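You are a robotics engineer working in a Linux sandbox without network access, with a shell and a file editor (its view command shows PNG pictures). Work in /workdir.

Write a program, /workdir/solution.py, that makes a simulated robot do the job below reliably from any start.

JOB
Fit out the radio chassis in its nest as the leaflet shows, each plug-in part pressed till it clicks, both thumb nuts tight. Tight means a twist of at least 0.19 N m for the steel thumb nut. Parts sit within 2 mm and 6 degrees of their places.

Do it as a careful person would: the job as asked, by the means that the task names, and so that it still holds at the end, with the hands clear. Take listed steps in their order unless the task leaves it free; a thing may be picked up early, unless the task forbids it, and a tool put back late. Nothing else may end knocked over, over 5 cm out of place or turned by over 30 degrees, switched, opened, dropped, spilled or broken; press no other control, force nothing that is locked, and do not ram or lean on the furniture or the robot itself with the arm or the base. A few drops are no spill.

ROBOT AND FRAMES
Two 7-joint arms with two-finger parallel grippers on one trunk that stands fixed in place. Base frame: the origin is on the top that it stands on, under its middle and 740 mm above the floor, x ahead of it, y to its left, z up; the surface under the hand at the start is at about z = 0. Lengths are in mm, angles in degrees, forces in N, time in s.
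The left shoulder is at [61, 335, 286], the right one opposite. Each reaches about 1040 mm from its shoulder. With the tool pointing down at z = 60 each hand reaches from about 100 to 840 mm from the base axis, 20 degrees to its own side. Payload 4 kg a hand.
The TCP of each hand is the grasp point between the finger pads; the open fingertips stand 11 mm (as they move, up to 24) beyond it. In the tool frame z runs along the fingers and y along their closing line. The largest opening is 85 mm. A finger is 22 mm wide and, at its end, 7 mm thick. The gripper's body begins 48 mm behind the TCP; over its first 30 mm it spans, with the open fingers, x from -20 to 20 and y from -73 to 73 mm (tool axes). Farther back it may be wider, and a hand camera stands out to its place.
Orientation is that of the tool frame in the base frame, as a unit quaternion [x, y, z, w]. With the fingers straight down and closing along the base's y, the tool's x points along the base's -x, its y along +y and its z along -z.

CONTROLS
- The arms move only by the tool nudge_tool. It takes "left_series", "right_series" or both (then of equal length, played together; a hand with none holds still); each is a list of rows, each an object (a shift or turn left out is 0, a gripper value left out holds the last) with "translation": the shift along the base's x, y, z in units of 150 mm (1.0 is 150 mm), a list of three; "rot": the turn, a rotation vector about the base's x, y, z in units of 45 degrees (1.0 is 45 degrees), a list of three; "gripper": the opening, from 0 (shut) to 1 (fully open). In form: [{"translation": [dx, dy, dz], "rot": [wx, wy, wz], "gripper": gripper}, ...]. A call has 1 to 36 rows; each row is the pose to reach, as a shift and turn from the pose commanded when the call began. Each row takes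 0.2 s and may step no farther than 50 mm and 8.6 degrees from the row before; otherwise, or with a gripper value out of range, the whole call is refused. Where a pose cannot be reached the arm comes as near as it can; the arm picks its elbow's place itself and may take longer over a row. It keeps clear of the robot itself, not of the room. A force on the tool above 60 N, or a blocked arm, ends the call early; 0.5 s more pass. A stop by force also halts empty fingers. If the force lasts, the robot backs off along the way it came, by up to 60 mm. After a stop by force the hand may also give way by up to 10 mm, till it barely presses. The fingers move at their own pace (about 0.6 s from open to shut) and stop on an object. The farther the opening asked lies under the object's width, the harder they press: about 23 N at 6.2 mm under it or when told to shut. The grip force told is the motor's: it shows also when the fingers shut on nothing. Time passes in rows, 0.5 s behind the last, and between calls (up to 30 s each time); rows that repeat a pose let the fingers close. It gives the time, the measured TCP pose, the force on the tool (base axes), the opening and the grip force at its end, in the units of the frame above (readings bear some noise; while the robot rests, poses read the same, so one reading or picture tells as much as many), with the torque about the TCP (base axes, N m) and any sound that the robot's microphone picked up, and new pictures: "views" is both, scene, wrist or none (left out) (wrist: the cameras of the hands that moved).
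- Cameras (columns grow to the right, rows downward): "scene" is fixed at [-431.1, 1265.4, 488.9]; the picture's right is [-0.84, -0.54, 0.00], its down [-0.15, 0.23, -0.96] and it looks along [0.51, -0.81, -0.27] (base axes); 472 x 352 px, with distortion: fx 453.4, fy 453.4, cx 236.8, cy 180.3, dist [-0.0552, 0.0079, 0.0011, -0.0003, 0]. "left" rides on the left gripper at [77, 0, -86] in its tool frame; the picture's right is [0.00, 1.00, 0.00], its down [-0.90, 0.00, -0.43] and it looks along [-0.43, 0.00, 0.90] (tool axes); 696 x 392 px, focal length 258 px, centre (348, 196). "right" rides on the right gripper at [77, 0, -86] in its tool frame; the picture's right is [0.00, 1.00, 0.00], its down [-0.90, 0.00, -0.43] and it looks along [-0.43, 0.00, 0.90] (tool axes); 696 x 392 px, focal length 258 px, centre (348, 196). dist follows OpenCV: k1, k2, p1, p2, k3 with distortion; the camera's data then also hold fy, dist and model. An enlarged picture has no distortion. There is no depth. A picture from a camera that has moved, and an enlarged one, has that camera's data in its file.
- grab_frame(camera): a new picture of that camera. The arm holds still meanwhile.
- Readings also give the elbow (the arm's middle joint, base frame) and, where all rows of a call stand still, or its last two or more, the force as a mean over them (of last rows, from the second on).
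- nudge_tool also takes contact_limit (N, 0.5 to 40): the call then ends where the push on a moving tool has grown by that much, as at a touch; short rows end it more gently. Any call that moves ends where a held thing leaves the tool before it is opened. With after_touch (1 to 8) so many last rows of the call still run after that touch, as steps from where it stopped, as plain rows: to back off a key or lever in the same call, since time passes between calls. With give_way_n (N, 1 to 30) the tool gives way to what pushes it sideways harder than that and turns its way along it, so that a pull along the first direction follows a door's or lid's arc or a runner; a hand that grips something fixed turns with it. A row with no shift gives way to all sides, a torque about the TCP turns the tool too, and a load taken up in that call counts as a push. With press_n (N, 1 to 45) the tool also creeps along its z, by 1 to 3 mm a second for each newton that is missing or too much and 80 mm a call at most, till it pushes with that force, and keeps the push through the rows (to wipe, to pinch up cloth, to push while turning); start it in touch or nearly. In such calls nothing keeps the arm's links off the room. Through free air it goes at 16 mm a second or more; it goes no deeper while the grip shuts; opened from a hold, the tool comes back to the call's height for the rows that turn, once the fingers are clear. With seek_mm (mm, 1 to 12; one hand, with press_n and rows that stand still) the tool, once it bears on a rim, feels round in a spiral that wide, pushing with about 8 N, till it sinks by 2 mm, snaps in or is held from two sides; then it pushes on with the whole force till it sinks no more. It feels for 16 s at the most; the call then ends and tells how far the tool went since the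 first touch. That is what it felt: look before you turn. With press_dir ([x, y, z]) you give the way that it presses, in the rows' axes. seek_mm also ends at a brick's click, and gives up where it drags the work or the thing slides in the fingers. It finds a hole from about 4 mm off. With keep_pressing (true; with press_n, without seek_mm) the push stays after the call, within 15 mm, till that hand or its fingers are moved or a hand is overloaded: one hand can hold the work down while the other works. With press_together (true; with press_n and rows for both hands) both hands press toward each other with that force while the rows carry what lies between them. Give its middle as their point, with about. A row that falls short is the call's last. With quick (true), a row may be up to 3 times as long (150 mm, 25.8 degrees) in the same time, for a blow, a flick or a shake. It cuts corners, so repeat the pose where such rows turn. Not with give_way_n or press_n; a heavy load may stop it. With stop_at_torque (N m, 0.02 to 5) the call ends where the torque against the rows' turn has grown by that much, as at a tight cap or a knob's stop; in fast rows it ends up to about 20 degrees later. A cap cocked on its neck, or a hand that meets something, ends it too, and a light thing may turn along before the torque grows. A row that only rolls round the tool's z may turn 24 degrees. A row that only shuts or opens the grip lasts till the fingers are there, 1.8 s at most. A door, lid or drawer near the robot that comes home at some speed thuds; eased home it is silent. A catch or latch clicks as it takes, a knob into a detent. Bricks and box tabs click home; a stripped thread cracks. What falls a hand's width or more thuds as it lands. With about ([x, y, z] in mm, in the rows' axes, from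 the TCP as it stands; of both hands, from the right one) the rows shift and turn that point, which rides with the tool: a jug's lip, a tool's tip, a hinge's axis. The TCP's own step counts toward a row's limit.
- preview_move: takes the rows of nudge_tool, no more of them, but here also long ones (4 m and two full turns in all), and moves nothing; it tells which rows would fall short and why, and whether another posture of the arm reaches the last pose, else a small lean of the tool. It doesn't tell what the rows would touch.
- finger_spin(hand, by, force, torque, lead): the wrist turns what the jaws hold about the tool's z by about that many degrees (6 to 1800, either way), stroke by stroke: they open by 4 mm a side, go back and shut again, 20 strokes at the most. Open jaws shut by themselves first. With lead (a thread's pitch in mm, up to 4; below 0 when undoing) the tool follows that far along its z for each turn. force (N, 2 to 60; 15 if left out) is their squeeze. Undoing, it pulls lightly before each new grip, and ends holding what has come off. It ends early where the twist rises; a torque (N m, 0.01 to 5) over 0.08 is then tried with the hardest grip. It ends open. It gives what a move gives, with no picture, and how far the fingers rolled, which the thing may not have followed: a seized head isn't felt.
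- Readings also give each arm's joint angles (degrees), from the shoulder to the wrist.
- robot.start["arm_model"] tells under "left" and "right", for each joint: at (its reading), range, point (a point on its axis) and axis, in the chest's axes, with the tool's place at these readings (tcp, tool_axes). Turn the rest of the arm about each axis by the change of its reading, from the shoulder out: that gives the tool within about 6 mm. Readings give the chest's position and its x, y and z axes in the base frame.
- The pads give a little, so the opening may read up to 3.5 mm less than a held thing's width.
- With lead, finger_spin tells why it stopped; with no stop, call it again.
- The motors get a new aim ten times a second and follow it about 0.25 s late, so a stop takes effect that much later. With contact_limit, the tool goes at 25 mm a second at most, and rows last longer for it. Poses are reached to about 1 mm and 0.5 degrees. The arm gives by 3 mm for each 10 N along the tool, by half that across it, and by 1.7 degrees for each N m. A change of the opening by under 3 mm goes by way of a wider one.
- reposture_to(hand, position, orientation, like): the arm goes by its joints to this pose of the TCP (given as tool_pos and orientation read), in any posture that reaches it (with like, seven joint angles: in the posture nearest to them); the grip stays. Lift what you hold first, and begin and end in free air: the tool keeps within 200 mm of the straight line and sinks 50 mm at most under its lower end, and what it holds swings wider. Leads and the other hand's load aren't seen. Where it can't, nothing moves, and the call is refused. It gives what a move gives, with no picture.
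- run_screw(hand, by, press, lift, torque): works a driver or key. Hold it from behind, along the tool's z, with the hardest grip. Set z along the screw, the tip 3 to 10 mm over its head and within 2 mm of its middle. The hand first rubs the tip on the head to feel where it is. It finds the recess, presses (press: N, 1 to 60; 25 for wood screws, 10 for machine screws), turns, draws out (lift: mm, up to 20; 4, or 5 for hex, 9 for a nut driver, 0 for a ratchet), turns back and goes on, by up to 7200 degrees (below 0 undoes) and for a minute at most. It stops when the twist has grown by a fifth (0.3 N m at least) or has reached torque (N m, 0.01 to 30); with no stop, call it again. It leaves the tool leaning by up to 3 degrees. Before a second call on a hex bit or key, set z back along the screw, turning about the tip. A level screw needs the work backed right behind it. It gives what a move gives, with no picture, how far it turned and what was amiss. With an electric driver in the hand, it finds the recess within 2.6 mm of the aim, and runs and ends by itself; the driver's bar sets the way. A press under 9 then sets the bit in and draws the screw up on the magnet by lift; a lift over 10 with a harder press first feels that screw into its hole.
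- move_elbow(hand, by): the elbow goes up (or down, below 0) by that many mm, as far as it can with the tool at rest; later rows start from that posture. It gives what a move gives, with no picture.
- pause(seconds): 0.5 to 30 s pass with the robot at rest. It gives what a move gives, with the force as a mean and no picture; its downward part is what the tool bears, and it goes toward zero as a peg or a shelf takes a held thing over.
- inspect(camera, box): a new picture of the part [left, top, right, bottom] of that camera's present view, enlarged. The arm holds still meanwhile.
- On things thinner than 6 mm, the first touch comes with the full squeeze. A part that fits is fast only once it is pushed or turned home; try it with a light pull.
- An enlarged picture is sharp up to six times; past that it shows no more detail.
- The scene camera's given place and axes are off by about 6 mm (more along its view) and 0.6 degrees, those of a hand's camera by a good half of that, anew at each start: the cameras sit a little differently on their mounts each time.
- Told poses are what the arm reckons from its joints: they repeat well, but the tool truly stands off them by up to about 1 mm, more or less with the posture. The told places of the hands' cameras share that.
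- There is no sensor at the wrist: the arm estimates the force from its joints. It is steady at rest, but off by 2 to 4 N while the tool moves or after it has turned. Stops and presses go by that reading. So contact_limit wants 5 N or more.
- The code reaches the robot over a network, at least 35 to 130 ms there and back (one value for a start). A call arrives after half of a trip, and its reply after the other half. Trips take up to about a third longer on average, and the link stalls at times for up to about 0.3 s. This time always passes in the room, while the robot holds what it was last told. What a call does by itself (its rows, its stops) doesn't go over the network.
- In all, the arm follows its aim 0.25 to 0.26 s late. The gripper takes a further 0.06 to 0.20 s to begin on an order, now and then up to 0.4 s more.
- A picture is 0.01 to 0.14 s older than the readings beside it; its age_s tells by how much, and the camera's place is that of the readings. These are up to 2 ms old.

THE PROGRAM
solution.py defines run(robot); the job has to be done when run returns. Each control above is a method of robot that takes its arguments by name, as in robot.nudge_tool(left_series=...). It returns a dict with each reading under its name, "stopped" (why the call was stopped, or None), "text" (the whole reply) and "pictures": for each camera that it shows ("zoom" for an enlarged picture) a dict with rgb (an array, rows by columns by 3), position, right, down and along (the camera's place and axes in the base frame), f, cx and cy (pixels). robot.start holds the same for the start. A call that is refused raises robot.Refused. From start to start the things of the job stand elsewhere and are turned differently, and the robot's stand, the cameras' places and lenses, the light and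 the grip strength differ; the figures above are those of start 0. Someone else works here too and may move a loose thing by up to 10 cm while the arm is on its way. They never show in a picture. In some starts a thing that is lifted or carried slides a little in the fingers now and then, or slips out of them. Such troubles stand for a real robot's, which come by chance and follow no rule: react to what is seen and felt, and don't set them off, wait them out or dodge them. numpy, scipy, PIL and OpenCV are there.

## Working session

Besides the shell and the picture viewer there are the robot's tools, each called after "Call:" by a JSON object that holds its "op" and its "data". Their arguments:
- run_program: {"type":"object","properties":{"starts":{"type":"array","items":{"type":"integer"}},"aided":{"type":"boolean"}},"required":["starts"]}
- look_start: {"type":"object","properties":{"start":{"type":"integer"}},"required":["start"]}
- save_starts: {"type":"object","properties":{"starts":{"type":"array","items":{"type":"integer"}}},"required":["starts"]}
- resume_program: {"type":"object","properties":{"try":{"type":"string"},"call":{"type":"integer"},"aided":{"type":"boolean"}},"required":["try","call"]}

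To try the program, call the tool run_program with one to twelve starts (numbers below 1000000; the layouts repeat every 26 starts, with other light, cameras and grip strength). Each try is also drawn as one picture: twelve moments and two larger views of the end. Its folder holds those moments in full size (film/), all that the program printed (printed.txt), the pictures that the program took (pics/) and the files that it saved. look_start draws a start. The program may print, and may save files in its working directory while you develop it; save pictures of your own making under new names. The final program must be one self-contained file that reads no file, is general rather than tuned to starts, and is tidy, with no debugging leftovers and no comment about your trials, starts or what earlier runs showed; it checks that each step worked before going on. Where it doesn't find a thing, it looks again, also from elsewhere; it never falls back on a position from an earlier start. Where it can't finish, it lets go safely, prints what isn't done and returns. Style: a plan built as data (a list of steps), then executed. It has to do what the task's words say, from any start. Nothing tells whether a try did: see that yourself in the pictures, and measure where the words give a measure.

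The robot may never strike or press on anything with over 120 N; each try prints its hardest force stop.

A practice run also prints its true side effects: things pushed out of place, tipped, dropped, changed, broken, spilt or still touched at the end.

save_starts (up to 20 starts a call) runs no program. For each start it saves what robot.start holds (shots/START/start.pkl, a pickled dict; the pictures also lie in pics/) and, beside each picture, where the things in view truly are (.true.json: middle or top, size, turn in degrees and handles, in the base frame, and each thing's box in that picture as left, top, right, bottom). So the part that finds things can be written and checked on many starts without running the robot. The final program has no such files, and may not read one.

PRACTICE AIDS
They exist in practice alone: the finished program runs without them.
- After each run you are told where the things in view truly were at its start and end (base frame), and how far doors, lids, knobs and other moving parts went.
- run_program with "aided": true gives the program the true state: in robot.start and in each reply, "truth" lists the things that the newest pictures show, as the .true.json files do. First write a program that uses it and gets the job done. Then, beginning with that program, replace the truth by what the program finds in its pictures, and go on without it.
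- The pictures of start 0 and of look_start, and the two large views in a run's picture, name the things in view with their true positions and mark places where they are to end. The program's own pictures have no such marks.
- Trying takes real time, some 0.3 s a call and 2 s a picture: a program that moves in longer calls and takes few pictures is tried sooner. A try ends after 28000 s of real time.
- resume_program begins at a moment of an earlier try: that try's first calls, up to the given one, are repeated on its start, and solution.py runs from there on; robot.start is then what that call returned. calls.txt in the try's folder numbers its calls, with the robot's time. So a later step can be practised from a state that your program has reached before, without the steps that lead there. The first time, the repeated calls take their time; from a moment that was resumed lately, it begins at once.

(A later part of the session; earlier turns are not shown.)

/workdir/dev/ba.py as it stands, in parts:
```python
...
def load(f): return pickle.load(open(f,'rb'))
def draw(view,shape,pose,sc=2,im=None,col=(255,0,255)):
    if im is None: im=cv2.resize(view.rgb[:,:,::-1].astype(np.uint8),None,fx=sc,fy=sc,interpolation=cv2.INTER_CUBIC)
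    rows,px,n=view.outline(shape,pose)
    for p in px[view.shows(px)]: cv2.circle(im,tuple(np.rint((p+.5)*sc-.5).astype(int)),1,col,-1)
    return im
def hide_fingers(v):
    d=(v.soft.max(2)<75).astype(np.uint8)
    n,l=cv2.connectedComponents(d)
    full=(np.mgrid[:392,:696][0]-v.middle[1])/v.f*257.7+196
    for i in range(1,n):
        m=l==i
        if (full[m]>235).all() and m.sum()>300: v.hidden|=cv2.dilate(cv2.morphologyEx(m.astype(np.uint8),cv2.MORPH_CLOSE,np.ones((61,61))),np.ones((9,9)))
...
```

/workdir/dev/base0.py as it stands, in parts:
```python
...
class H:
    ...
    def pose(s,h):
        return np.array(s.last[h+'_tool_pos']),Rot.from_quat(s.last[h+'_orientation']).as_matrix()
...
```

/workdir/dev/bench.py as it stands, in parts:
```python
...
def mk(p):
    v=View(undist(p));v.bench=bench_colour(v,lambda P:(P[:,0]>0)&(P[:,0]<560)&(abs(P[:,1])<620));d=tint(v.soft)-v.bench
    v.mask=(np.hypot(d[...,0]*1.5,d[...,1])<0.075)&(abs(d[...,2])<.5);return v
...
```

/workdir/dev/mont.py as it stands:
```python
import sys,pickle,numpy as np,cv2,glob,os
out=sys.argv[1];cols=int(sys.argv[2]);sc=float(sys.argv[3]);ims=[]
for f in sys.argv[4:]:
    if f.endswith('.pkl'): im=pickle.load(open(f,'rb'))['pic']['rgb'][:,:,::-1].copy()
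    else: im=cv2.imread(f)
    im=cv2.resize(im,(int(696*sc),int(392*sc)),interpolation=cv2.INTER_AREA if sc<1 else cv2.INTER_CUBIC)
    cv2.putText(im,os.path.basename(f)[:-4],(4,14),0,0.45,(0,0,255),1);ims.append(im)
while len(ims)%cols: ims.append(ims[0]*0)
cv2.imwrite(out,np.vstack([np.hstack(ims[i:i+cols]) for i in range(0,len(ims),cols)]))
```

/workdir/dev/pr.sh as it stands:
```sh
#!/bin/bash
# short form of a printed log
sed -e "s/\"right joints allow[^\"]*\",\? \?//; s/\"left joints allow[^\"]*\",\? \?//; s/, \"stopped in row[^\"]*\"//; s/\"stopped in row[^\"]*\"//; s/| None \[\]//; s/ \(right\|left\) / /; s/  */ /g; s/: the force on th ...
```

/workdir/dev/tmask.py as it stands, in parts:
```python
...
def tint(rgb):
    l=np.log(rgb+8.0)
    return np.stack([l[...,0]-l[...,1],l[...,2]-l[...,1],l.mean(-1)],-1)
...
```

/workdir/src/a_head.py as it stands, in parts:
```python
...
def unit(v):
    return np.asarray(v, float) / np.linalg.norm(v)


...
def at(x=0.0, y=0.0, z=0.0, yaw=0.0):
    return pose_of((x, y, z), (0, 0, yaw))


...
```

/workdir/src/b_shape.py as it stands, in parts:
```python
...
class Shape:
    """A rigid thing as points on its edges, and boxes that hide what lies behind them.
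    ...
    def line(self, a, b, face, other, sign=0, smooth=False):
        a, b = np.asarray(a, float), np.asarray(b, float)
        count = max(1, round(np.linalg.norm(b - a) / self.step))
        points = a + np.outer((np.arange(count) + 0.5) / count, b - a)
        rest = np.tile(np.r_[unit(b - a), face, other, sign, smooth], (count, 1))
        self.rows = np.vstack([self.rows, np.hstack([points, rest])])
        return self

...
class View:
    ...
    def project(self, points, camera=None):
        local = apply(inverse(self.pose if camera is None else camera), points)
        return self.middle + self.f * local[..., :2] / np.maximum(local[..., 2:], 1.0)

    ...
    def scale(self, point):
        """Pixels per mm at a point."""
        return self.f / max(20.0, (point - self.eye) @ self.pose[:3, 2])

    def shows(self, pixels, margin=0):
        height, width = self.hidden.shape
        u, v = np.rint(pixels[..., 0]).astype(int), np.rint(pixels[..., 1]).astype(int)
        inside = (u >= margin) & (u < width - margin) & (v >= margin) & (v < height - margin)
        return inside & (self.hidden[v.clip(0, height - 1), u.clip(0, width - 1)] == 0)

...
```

Call:
{"op": "resume_program", "data": {"try": "013_start1", "call": 312, "aided": true}}

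```text
start 1: the program ran to its end; ended at 791 s after 103 calls; force stops 0; side effects: none; picture: runs/017_start1/film.png
truly, at the start (base frame, mm): green main board middle [292.0, 382.0, 24.0], turned -90.0 degrees; white spacer middle [398.0, 206.0, 16.0], turned -45.0 degrees; white spacer middle [142.0, 314.0, 16.0], turned 118.0 degrees; hold-down bridge middle [355.0, -6.0, 8.0], turned 57.0 degrees; brown power connector middle [438.0, 514.0, 12.0], turned 165.0 degrees; grey speaker connector middle [155.0, 674.0, 12.0], turned 178.0 degrees; yellow phone connector middle [316.0, 543.0, 12.0], turned -50.0 degrees; silver tuner middle [400.0, -349.0, 15.0], turned 82.0 degrees; blue wireless module middle [547.0, -40.0, 15.0], turned 112.0 degrees; black heat sink middle [526.0, -181.0, 13.0], turned 53.0 degrees; gold shield can middle [456.0, -59.0, 8.0], turned -85.0 degrees; orange relay middle [253.0, -148.0, 11.0], turned 19.0 degrees; orange relay middle [385.0, -256.0, 11.0], turned -78.0 degrees; green blade fuse middle [247.0, -86.0, 10.0], turned 30.0 degrees; steel thumb nut middle [150.0, -333.0, 9.0], turned -136.0 degrees; steel thumb nut middle [393.0, -170.0, 9.0], turned -5.0 degrees
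truly, at the end (base frame, mm): green main board middle [292.0, 160.0, 32.0], turned -90.0 degrees; white spacer middle [292.0, 88.0, 37.0], turned -45.0 degrees; white spacer middle [293.0, 232.0, 38.0], turned 26.0 degrees; hold-down bridge middle [292.0, 160.0, 61.0], turned 89.0 degrees; brown power connector middle [438.0, 514.0, 12.0], turned 165.0 degrees; grey speaker connector middle [155.0, 674.0, 12.0], turned 178.0 degrees; yellow phone connector middle [316.0, 543.0, 12.0], turned -50.0 degrees; silver tuner middle [292.0, 194.0, 37.0], turned 89.0 degrees; blue wireless module middle [292.0, 123.0, 37.0], turned 90.0 degrees; black heat sink middle [246.0, 219.0, 38.0], turned 90.0 degrees; gold shield can middle [245.0, 175.0, 30.0], turned -90.0 degrees; orange relay middle [245.0, 145.0, 33.0], turned 89.0 degrees; orange relay middle [385.0, -256.0, 11.0], turned -78.0 degrees; red blade fuse middle [184.0, 11.0, 10.0], turned 52.0 degrees; green blade fuse middle [262.0, 94.0, 31.0], turned 91.0 degrees; steel thumb nut middle [150.0, -333.0, 9.0], turned -136.0 degrees
t=612.6 right start pos [291.9  88.3  95.3] rot [-0.13 -1.52 88.86] F [ 1.  -0.8 -0.7] T [0.09, 0.11, 0.07] w 37.7 0.2 | None ['fingers rolled: 720.0', 'strokes: 5']
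  depth 5 a -80 step 4 {} T 0.0 0.34 0.23 w 24.4 22.9 None []
  depth 5 a -80 step 4 {} T 0.04 0.09 0.13 w 24.4 22.8 None []
  depth 5 a -80 step 4 {} T -0.07 0.23 0.23 w 24.4 22.8 None []
  depth 9.5 a 35 step 4 {} T 0.32 0.03 0.09 w 24.4 22.3 None [(66.0, 60.0)]
  depth 9.5 a -80 step 4 {} T 0.03 0.22 0.14 w 24.4 22.9 None []
  depth 9.5 a -80 step 4 {} T -0.15 0.13 0.16 w 24.4 23.1 None []
  depth 9.5 a -80 step 4 {} T 0.13 0.1 0.11 w 24.4 22.9 None []
  depth 9.5 a 35 step 4 {} T 0.33 0.15 0.2 w 24.4 22.9 None [(66.0, 60.0)]
  depth 9.5 a -80 step 20 {} T 0.22 0.03 0.04 w 24.4 22.6 None []
  depth 9.5 a -80 step 20 {} T 0.18 0.28 0.2 w 24.4 22.9 None []
  depth 9.5 a -80 step 20 {} T 0.12 0.17 0.3 w 24.4 22.6 None []
  depth 9.5 a 35 step 4 {} T 0.16 -0.02 0.04 w 24.4 22.9 None [(66.0, 60.0)]
  depth 7 a -80 step 10 {} T 0.07 0.18 0.13 w 24.4 23.1 None []
  depth 7 a -80 step 10 {} T 0.25 0.18 0.23 w 24.4 22.4 None []
  depth 7 a -80 step 10 {} T 0.14 0.02 0.13 w 24.4 22.6 None []
  depth 9.5 a 35 step 4 {} T 0.15 0.13 0.15 w 24.4 22.4 None [(66.0, 60.0)]
  depth 3.5 a -80 step 4 {} T 0.24 0.2 0.1 w 24.4 23.1 None []
  depth 3.5 a -80 step 4 {} T 0.21 -0.02 0.05 w 24.4 22.4 None []
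  depth 3.5 a -80 step 4 {} T 0.16 0.01 0.01 w 24.4 22.7 None []
  depth 9.5 a 35 step 4 {} T 0.3 0.11 0.08 w 24.4 22.7 None [(66.0, 60.0)]
```

```bash
cd /workdir/dev; cat > col0.py <<'E'
from bench import *
import collections
D=collections.defaultdict(list)
for s in list(range(30))+[52,53]:
    st=load(f'/workdir/shots/{s}/start.pkl')
    for c in('left','right'):
        v=mk(st['pictures'][c]);hide_fingers(v)
        for t in json.load(open(f'/workdir/shots/{s}/pics/000_{c}.true.json'))['things']:
            if t['name'] in('leaflet',): continue
            p=np.array(t['centre'])+[0,0,t['size'][2]*.3];px=v.project(p)
            if not v.shows(px[None],12)[0] or (p-v.eye)@v.pose[:3,2]<50 or unit(v.eye-p)[2]<.6: continue
            r=int(max(3,v.scale(p)*min(25,t['size'][0])/2+2));u,w=np.rint(px).astype(int)
            sl=np.s_[max(0,w-r):w+r+1,max(0,u-r):u+r+1];m=~v.mask[sl]
            if m.sum()<8: continue
            d=(tint(v.rgb[sl])-v.bench)[m];k=np.hypot(d[:,0],d[:,1])
            D[t['name']].append(np.median(d[k>=np.median(k)*.8],0))
for k,a in D.items(): a=np.array(a);print(f'{k:26s}',len(a),np.median(a,0),np.percentile(a,10,0),np.percentile(a,90,0))
E
python col0.py
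python - <<'E'
from bench import *
exec(open('/workdir/src/c_fit.py').read())
# sheet geometry from true leaflet poses
ims=[];R=[]
for s in range(26):
    st=load(f'/workdir/shots/{s}/start.pkl')
    T=[t for t in json.load(open(f'/workdir/shots/{s}/pics/000_scene.true.json'))['things'] if t['name']=='leaflet']
    if not T: continue
    P=at(*T[0]['centre'][:2],0,T[0]['yaw'])
    n=unit([0,-265,135]);sh=Shape(6)
    a,b,c,d=(-210,-97,1),(210,-97,1),(210,38,265),(-210,38,265)
    for p,q,o in((a,b,-Y),(b,c,X),(c,d,Z),(d,a,-X)): sh.line(p,q,n,o)
    if len(ims)<9:
        for cam in('scene','right'):
            v=mk(st['pictures'][cam]);im=draw(v,sh,P,1)
            ims.append(cv2.resize(im,(int(im.shape[1]*352/im.shape[0]),352)))
cv2.imwrite('/workdir/pics/m.png',np.vstack([np.hstack(ims[i:i+2]) for i in range(0,8,2)]))
E
```

```text
white spacer               52 [-0.07  0.14  0.29] [-0.08  0.12  0.13] [-0.06  0.15  0.47]
brown power connector      25 [ 0.27 -0.22 -0.95] [ 0.2  -0.28 -1.07] [ 0.32 -0.13 -0.67]
grey speaker connector     25 [-0.05  0.15 -0.52] [-0.06  0.14 -0.61] [-0.04  0.17 -0.32]
steel thumb nut            56 [-0.07  0.18  0.09] [-0.08  0.17 -0.03] [-0.07  0.19  0.25]
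green main board           21 [-0.36 -0.18 -0.73] [-0.52 -0.3  -0.99] [ 0.33 -0.13 -0.62]
hold-down bridge           36 [-0.08  0.18  0.36] [-0.08  0.15  0.17] [-0.07  0.18  0.5 ]
blue wireless module       30 [-0.41  0.72 -0.42] [-0.47  0.63 -0.54] [-0.3   0.77 -0.16]
orange relay               50 [ 0.49 -0.45 -0.3 ] [ 0.43 -0.55 -0.42] [ 0.52 -0.29 -0.14]
red blade fuse             16 [ 0.7   0.02 -0.56] [ 0.51 -0.   -0.77] [ 0.86  0.04 -0.43]
yellow phone connector     21 [ 0.13 -1.02 -0.42] [ 0.11 -1.27 -0.69] [ 0.16 -0.62 -0.21]
black heat sink            34 [-0.07  0.19 -1.4 ] [-0.08  0.16 -1.58] [-0.05  0.21 -1.2 ]
gold shield can            37 [ 0.14 -0.53 -0.28] [ 0.11 -0.55 -0.45] [ 0.16 -0.51  0.06]
silver tuner               26 [-0.09  0.19  0.1 ] [-0.09  0.17 -0.  ] [-0.08  0.19  0.22]
green blade fuse           22 [-0.49 -0.22 -0.45] [-0.63 -0.27 -0.6 ] [-0.41 -0.15 -0.24]
```

View /workdir/pics/m.png

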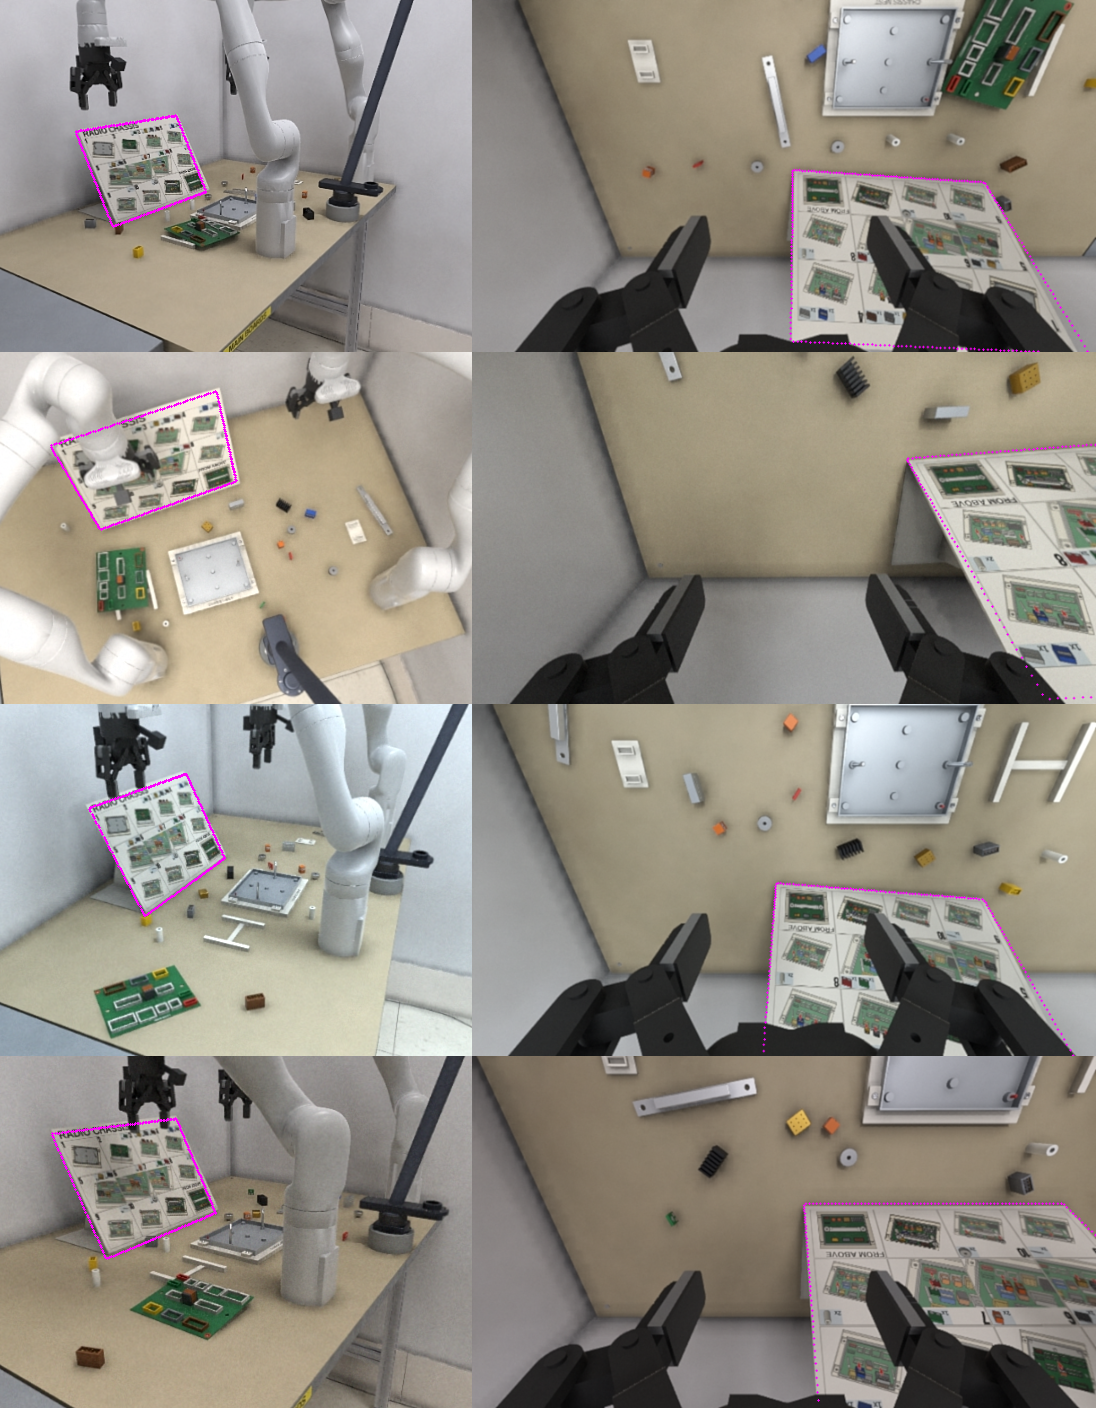

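```bash
cd /workdir; ls; ls src runs; wc -l src/* t*.py; cat src/a_head.py src/b_shape.py src/c_fit.py
```

```text
dev
lst.py
lst2.py
pics
runs
shots
solution.py
src
start0
runs:
002_start1
004_start0
005_start1
006_start1
007_start1
008_start1
009_start1
010_start1
011_start1
012_start1
013_start1
014_start1
015_start1
016_start1
017_start1

src:
a_head.py
b_shape.py
c_fit.py
   83 src/a_head.py
  170 src/b_shape.py
   64 src/c_fit.py
  317 total
"""Fit out the radio chassis: board, plug-in parts, spacers, bridge and thumb nuts.

Lengths are in mm, angles in degrees, forces in N. A pose is a 4 x 4 matrix in the base frame.
"""
import itertools
from dataclasses import dataclass, field

import cv2
import numpy as np
from scipy.optimize import least_squares
from scipy.spatial.transform import Rotation


class Trouble(Exception):
    """An action did not give what it should have."""


# ---------------------------------------------------------------- poses

def unit(v):
    return np.asarray(v, float) / np.linalg.norm(v)


def wrap(angle):
    return (angle + 180.0) % 360.0 - 180.0


def pose_of(shift=(0, 0, 0), turn=(0, 0, 0)):
    """The pose with that shift and rotation vector."""
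    pose = np.eye(4)
    pose[:3, :3] = cv2.Rodrigues(np.radians(np.asarray(turn, float)))[0]
    pose[:3, 3] = shift
    return pose


def at(x=0.0, y=0.0, z=0.0, yaw=0.0):
    return pose_of((x, y, z), (0, 0, yaw))


def turn_of(pose):
    return Rotation.from_matrix(pose[:3, :3]).as_rotvec(degrees=True)


def yaw_of(pose):
    return np.degrees(np.arctan2(pose[1, 0], pose[0, 0]))


def tilt_of(pose):
    """The angle between a pose's z and the vertical, up or down."""
    return np.degrees(np.arccos(min(1.0, abs(pose[2, 2]))))


def inverse(pose):
    return np.linalg.inv(pose)


def apply(pose, points):
    return np.asarray(points, float) @ pose[:3, :3].T + pose[:3, 3]


def shifted(pose, by):
    """The pose moved along the base's axes."""
    return pose_of(by) @ pose


def gap(a, b):
    """The distance and the angle between two poses."""
    return np.linalg.norm(a[:3, 3] - b[:3, 3]), np.linalg.norm(turn_of(inverse(a) @ b))


def between(a, b, share):
    pose = pose_of(turn=share * turn_of(b @ inverse(a))) @ a
    pose[:3, 3] = a[:3, 3] + share * (b[:3, 3] - a[:3, 3])
    return pose


def corners(low, high):
    return np.array(list(itertools.product(*zip(low, high))), float)


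X, Y, Z = np.eye(3)
DOWN = pose_of(turn=(0, 180, 0))


# ---------------------------------------------------------------- shapes and their fit to pictures

class Shape:
    """A rigid thing as points on its edges, and boxes that hide what lies behind them.

    Each point has a tangent, the normals of the two faces that meet there, a sign (1: the first
    face is the lighter in red, -1: the darker, 0: either) and a flag for smooth sides, which show
    only as an outline.
    """

    def __init__(self, step):
        self.step = step
        self.rows = np.zeros((0, 14))
        self.boxes = np.zeros((0, 2, 3))

    def line(self, a, b, face, other, sign=0, smooth=False):
        a, b = np.asarray(a, float), np.asarray(b, float)
        count = max(1, round(np.linalg.norm(b - a) / self.step))
        points = a + np.outer((np.arange(count) + 0.5) / count, b - a)
        rest = np.tile(np.r_[unit(b - a), face, other, sign, smooth], (count, 1))
        self.rows = np.vstack([self.rows, np.hstack([points, rest])])
        return self

    def rect(self, x, y, length, width, z, sign=0, face=Z, outward=1):
        for out, half, along, reach in ((X, length / 2, Y, width / 2), (Y, width / 2, X, length / 2)):
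            for side in (1, -1):
                middle = np.array([x, y, z]) + side * half * out
                self.line(middle - reach * along, middle + reach * along, face, outward * side * out, sign)
        return self

    def circle(self, x, y, diameter, z, sign=0, face=Z, outward=1):
        count = max(12, round(np.pi * diameter / self.step))
        for angle in np.arange(count) * 2 * np.pi / count:
            out = np.array([np.cos(angle), np.sin(angle), 0])
            point, along = np.array([x, y, z]) + out * diameter / 2, np.cross(Z, out) * 0.01
            self.line(point - along, point + along, face, outward * out, sign)
        return self

    def block(self, x, y, length, width, low, high):
        box = [[x - length / 2, y - width / 2, low], [x + length / 2, y + width / 2, high]]
        self.boxes = np.concatenate([self.boxes, [box]])
        return self

    def box(self, x, y, length, width, low, high):
        self.rect(x, y, length, width, high).rect(x, y, length, width, low, face=-Z)
        for i, j in itertools.product((1, -1), repeat=2):
            px, py = x + i * length / 2, y + j * width / 2
            self.line((px, py, low), (px, py, high), i * X, j * Y)
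        return self.block(x, y, length, width, low, high)

    def cylinder(self, x, y, diameter, low, high):
        self.circle(x, y, diameter, high).circle(x, y, diameter, low, face=-Z)
        for angle in np.arange(36) * 10.0:
            px, py, _ = apply(at(x, y, 0, angle), X * diameter / 2)
            self.line((px, py, low), (px, py, high), at(yaw=angle - 5)[:3, 0], at(yaw=angle + 5)[:3, 0], smooth=True)
        return self.block(x, y, 0.7 * diameter, 0.7 * diameter, low, high)

    def joined(self, other, pose, edges=True):
        """This shape with another one added; the pose turns it by right angles at most."""
        both = Shape(self.step)
        rows = other.rows[:None if edges else 0].copy()
        rows[:, :3] = apply(pose, rows[:, :3])
        rows[:, 3:12] = (rows[:, 3:12].reshape(-1, 3) @ pose[:3, :3].T).reshape(-1, 9)
        both.rows = np.vstack([self.rows, rows])
        both.boxes = np.concatenate([self.boxes, np.sort(apply(pose, other.boxes), axis=1)])
        return both

    def seen_from(self, eye):
        """The rows that show from a point given in the shape's own frame."""
        sight = eye - self.rows[:, :3]
        facing = np.stack([(sight * self.rows[:, k:k + 3]).sum(1) > 0 for k in (6, 9)])
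        shown = np.where(self.rows[:, 13] > 0, facing[0] != facing[1], facing.any(0))
        rows, sight = self.rows[shown], sight[shown]
        if not len(self.boxes):
            return rows
        inner = self.boxes + [[0.15], [-0.15]]
        cuts = (inner[None] - rows[:, None, None, :3]) / (sight + 1e-9)[:, None, None]
        enter, leave = cuts.min(2).max(2), cuts.max(2).min(2)
        return rows[~((leave > np.maximum(enter, 0)) & (enter < 1)).any(1)]


class View:
    """A picture with its camera; `hidden` marks the pixels that are of no use."""

    def __init__(self, picture, mount=None):
        self.rgb = np.asarray(picture["rgb"], np.float32)
        self.told = np.eye(4)
        self.told[:3] = np.array([picture[k] for k in ("right", "down", "along", "position")]).T
        self.told[:3, :3] = Rotation.from_matrix(self.told[:3, :3]).as_matrix()
        self.pose = self.told if mount is None else self.told @ mount
        self.f = picture["f"]
        self.middle = np.array([picture["cx"], picture["cy"]]) - 0.5
        self.hidden = np.zeros(self.rgb.shape[:2], np.uint8)
        self.soft = cv2.GaussianBlur(self.rgb, (0, 0), 0.8)
        self.fields = {}

    @property
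    def eye(self):
        return self.pose[:3, 3]

    def project(self, points, camera=None):
        local = apply(inverse(self.pose if camera is None else camera), points)
        return self.middle + self.f * local[..., :2] / np.maximum(local[..., 2:], 1.0)

    def on_plane(self, pixels, z):
        """Where the rays of some pixels meet the level z."""
        flat = (np.asarray(pixels, float) - self.middle) / self.f
        rays = np.concatenate([flat, np.ones(flat.shape[:-1] + (1,))], -1) @ self.pose[:3, :3].T
        return self.eye + rays * (z - self.eye[2]) / np.minimum(rays[..., 2:], -1e-3)

    def scale(self, point):
        """Pixels per mm at a point."""
        return self.f / max(20.0, (point - self.eye) @ self.pose[:3, 2])

    def shows(self, pixels, margin=0):
        height, width = self.hidden.shape
        u, v = np.rint(pixels[..., 0]).astype(int), np.rint(pixels[..., 1]).astype(int)
        inside = (u >= margin) & (u < width - margin) & (v >= margin) & (v < height - margin)
        return inside & (self.hidden[v.clip(0, height - 1), u.clip(0, width - 1)] == 0)

    def hide(self, points, margin=2.0):
        """Marks the outline of some points as of no use."""
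        points = np.asarray(points, float)
        points = points[apply(inverse(self.pose), points)[:, 2] > 10]
        if len(points) >= 3:
            hull = cv2.convexHull(self.project(points).clip(-2e4, 2e4).astype(np.int32))
            cv2.fillConvexPoly(self.hidden, hull, 1)
            cv2.polylines(self.hidden, [hull], True, 1, 1 + min(80, int(2 * margin * self.scale(points.mean(0)))))

    def colours(self, pixels):
        pixels = np.asarray(pixels, np.float32)
        flat = pixels.reshape(len(pixels), -1, 2)
        return cv2.remap(self.soft, flat, None, cv2.INTER_LINEAR,
                         borderMode=cv2.BORDER_REPLICATE).reshape(pixels.shape[:-1] + (3,))

    def outline(self, shape, pose):
        """The rows of a shape that face the camera, their pixels and their outward normals there."""
        rows = shape.seen_from(apply(inverse(pose), self.eye))
        pixels = self.project(apply(pose, rows[:, :3]))
        along = self.project(apply(pose, rows[:, :3] + 0.1 * rows[:, 3:6])) - pixels
        out = self.project(apply(pose, rows[:, :3] + 0.1 * rows[:, 9:12])) - pixels
        normals = along[:, ::-1] * [1, -1] / (np.linalg.norm(along, axis=1, keepdims=True) + 1e-9)
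        return rows, pixels, normals * np.where((normals * out).sum(1) < 0, -1, 1)[:, None]

    def match(self, shape, pose, reach):
        """For a shape's edge points: the best step in colour within reach (mm) across each."""
        rows, pixels, normals = self.outline(shape, pose)
        keep = self.shows(pixels, 3)
        rows, pixels, normals = rows[keep], pixels[keep], normals[keep]
        if not len(rows):
            return np.zeros((0, 3)), normals, np.zeros(0), np.zeros(0)
        spread = max(1.2, reach * self.scale(apply(pose, rows[:, :3].mean(0))) / 2)
        offsets = np.arange(-int(2 * spread) - 3, int(2 * spread) + 4)
        across = pixels[:, None] + offsets[None, :, None] * normals[:, None]
        aside = normals[:, None, ::-1] * [1.5, -1.5]
        profile = (self.colours(across) + self.colours(across + aside) + self.colours(across - aside)) / 3
        steps = profile[:, :-2] - profile[:, 2:]
        sign = rows[:, 12:13]
        strength = np.where(sign == 0, np.linalg.norm(steps @ CONTRAST, axis=2), np.maximum(0, sign * steps[..., 0]))
        before, here, after = strength[:, :-2], strength[:, 1:-1], strength[:, 2:]
        peaks = np.where((here >= before) & (here > after) & (here > 4.0), here, 0)
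        best = (np.sqrt(peaks) * np.exp(-0.5 * (offsets[2:-2] / spread) ** 2)).argmax(1)
        pick = np.arange(len(rows)), best
        fine = 0.5 * (before[pick] - after[pick]) / np.minimum(before[pick] - 2 * here[pick] + after[pick], -1e-6)
        found = (pixels * normals).sum(1) + offsets[2:-2][best] + fine.clip(-1, 1)
        return rows[:, :3], normals, found, np.minimum(1.0, peaks[pick] / 12.0)


CONTRAST = np.array([[0.33, 0.34, 0.33], [0.9, -0.9, 0.0], [0.45, 0.45, -0.9]]).T


def fit(views, shape, place, slack, reaches):
    """Fits numbers x, each within about its slack of 0, so that place(x, view) puts the shape on its edges.

    Gives x and the share of the shape's visible edge points that then lie on an edge.
    """
    slack = np.asarray(slack, float)
    x = np.zeros(len(slack))
    for reach in reaches:
        poses = [place(x * slack, view) for view in views]
        matches = [view.match(shape, pose, reach) for view, pose in zip(views, poses)]
        spreads = [max(0.5, reach * view.scale(pose[:3, 3]) / 4) for view, pose in zip(views, poses)]
        weight = np.concatenate([match[3] for match in matches])

        def misses(guess):
            return np.concatenate([
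                ((view.project(apply(place(guess * slack, view), points)) * normals).sum(1) - found) / spread
                for view, (points, normals, found, _), spread in zip(views, matches, spreads)])

        miss = misses(x)
        slopes = np.stack([(misses(x + 1e-3 * step) - miss) / 1e-3 for step in np.eye(len(x))], 1)
        start = x
        for _ in range(5):
            now = miss + slopes @ (x - start)
            trust = 0.2 * weight / (1 + now ** 2)
            x = x - np.linalg.solve(slopes.T @ (slopes * trust[:, None]) + np.eye(len(x)), slopes.T @ (trust * now) + x)
    return x * slack, (weight / (1 + (misses(x) / 2) ** 4)).sum() / max(20, len(weight))


def refine(views, shape, pose, slack, reaches):
    """The pose of a shape near a guess; slack holds three shifts and three turns in its own axes."""
    x, quality = fit(views, shape, lambda x, _: pose @ pose_of(x[:3], x[3:]), slack, reaches)
    return pose @ pose_of(x[:3], x[3:]), quality


def edge_field(view, shrink):
    """How clearly an edge runs through each pixel of a shrunken view, for eight directions."""
    if shrink not in view.fields:
        small = cv2.resize(view.soft, None, fx=1 / shrink, fy=1 / shrink, interpolation=cv2.INTER_AREA) @ CONTRAST
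        across, down = (cv2.Sobel(small, cv2.CV_32F, k, 1 - k) / 4 for k in (1, 0))
        slopes = np.stack([np.linalg.norm(across * np.cos(a) + down * np.sin(a), axis=2) for a in np.arange(8) * np.pi / 8])
        clear = np.clip((slopes - np.roll(slopes, 4, axis=0) * 1.5 - 2) / 16, 0, 1).astype(np.float32)
        view.fields[shrink] = np.stack([cv2.GaussianBlur(layer, (0, 0), 0.7) for layer in clear])
    return view.fields[shrink]


def search(view, shape, guesses, radius, step):
    """Slides each guess over a level grid; gives (score, pose) for its best place, the best first."""
    line = np.arange(-round(radius / step), round(radius / step) + 1) * step
    shifts = np.array([(x, y, 0) for x in line for y in line], float)
    shrink = max(1, round(0.7 * step * view.scale(guesses[0][:3, 3])))
    edges = edge_field(view, shrink)
    results = []
    for pose in guesses:
        rows, _, normals = view.outline(shape, pose)
        thin = max(1, len(rows) // 120)
        rows, normals = rows[::thin], normals[::thin]
        pixels = view.project(apply(pose, rows[:, :3]) + shifts[:, None])
        direction = np.rint(np.arctan2(normals[:, 1], normals[:, 0]) * 8 / np.pi).astype(int) % 8
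        u, v = (((pixels[..., k] + 0.5) / shrink).astype(int).clip(0, edges.shape[2 - k] - 1) for k in (0, 1))
        scores = np.where(view.shows(pixels), edges[direction, v, u], 0.15).mean(1)
        results.append((scores.max(), shifted(pose, shifts[scores.argmax()])))
    return sorted(results, key=lambda result: -result[0])wc: 't*.py': No such file or directory
```

```bash
cd /workdir; cat t_common.py t1.py t3b.py
```

```text
cat: t_common.py: No such file or directory
cat: t1.py: No such file or directory
cat: t3b.py: No such file or directory
```

```bash
cd /workdir; cat ba.py tmask.py bench.py mont.py lst.py pr.sh; cat t3.py | head -60
```

```text
import json,sys,pickle
for s in map(int,sys.argv[1:]):
    d=json.load(open(f'shots/{s}/pics/000_scene.true.json'))
    st=pickle.load(open(f'shots/{s}/start.pkl','rb'))
    print('==',s,st['left_tool_pos'],st['right_tool_pos'],st['chest position'],st['pictures']['scene']['position'],st['pictures']['left']['f'],st['pictures']['right']['f'], [k for k in d if k not in('things','time_s')])
    for t in d['things']:
        print('  ',t['name'],t['centre'],t['size'],t['yaw'],{k:v for k,v in t.items() if k not in('name','centre','size','yaw','tilt','foot_top_z','box')} or '')cat: ba.py: No such file or directory
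cat: tmask.py: No such file or directory
cat: bench.py: No such file or directory
cat: mont.py: No such file or directory
cat: pr.sh: No such file or directory
cat: t3.py: No such file or directory
```

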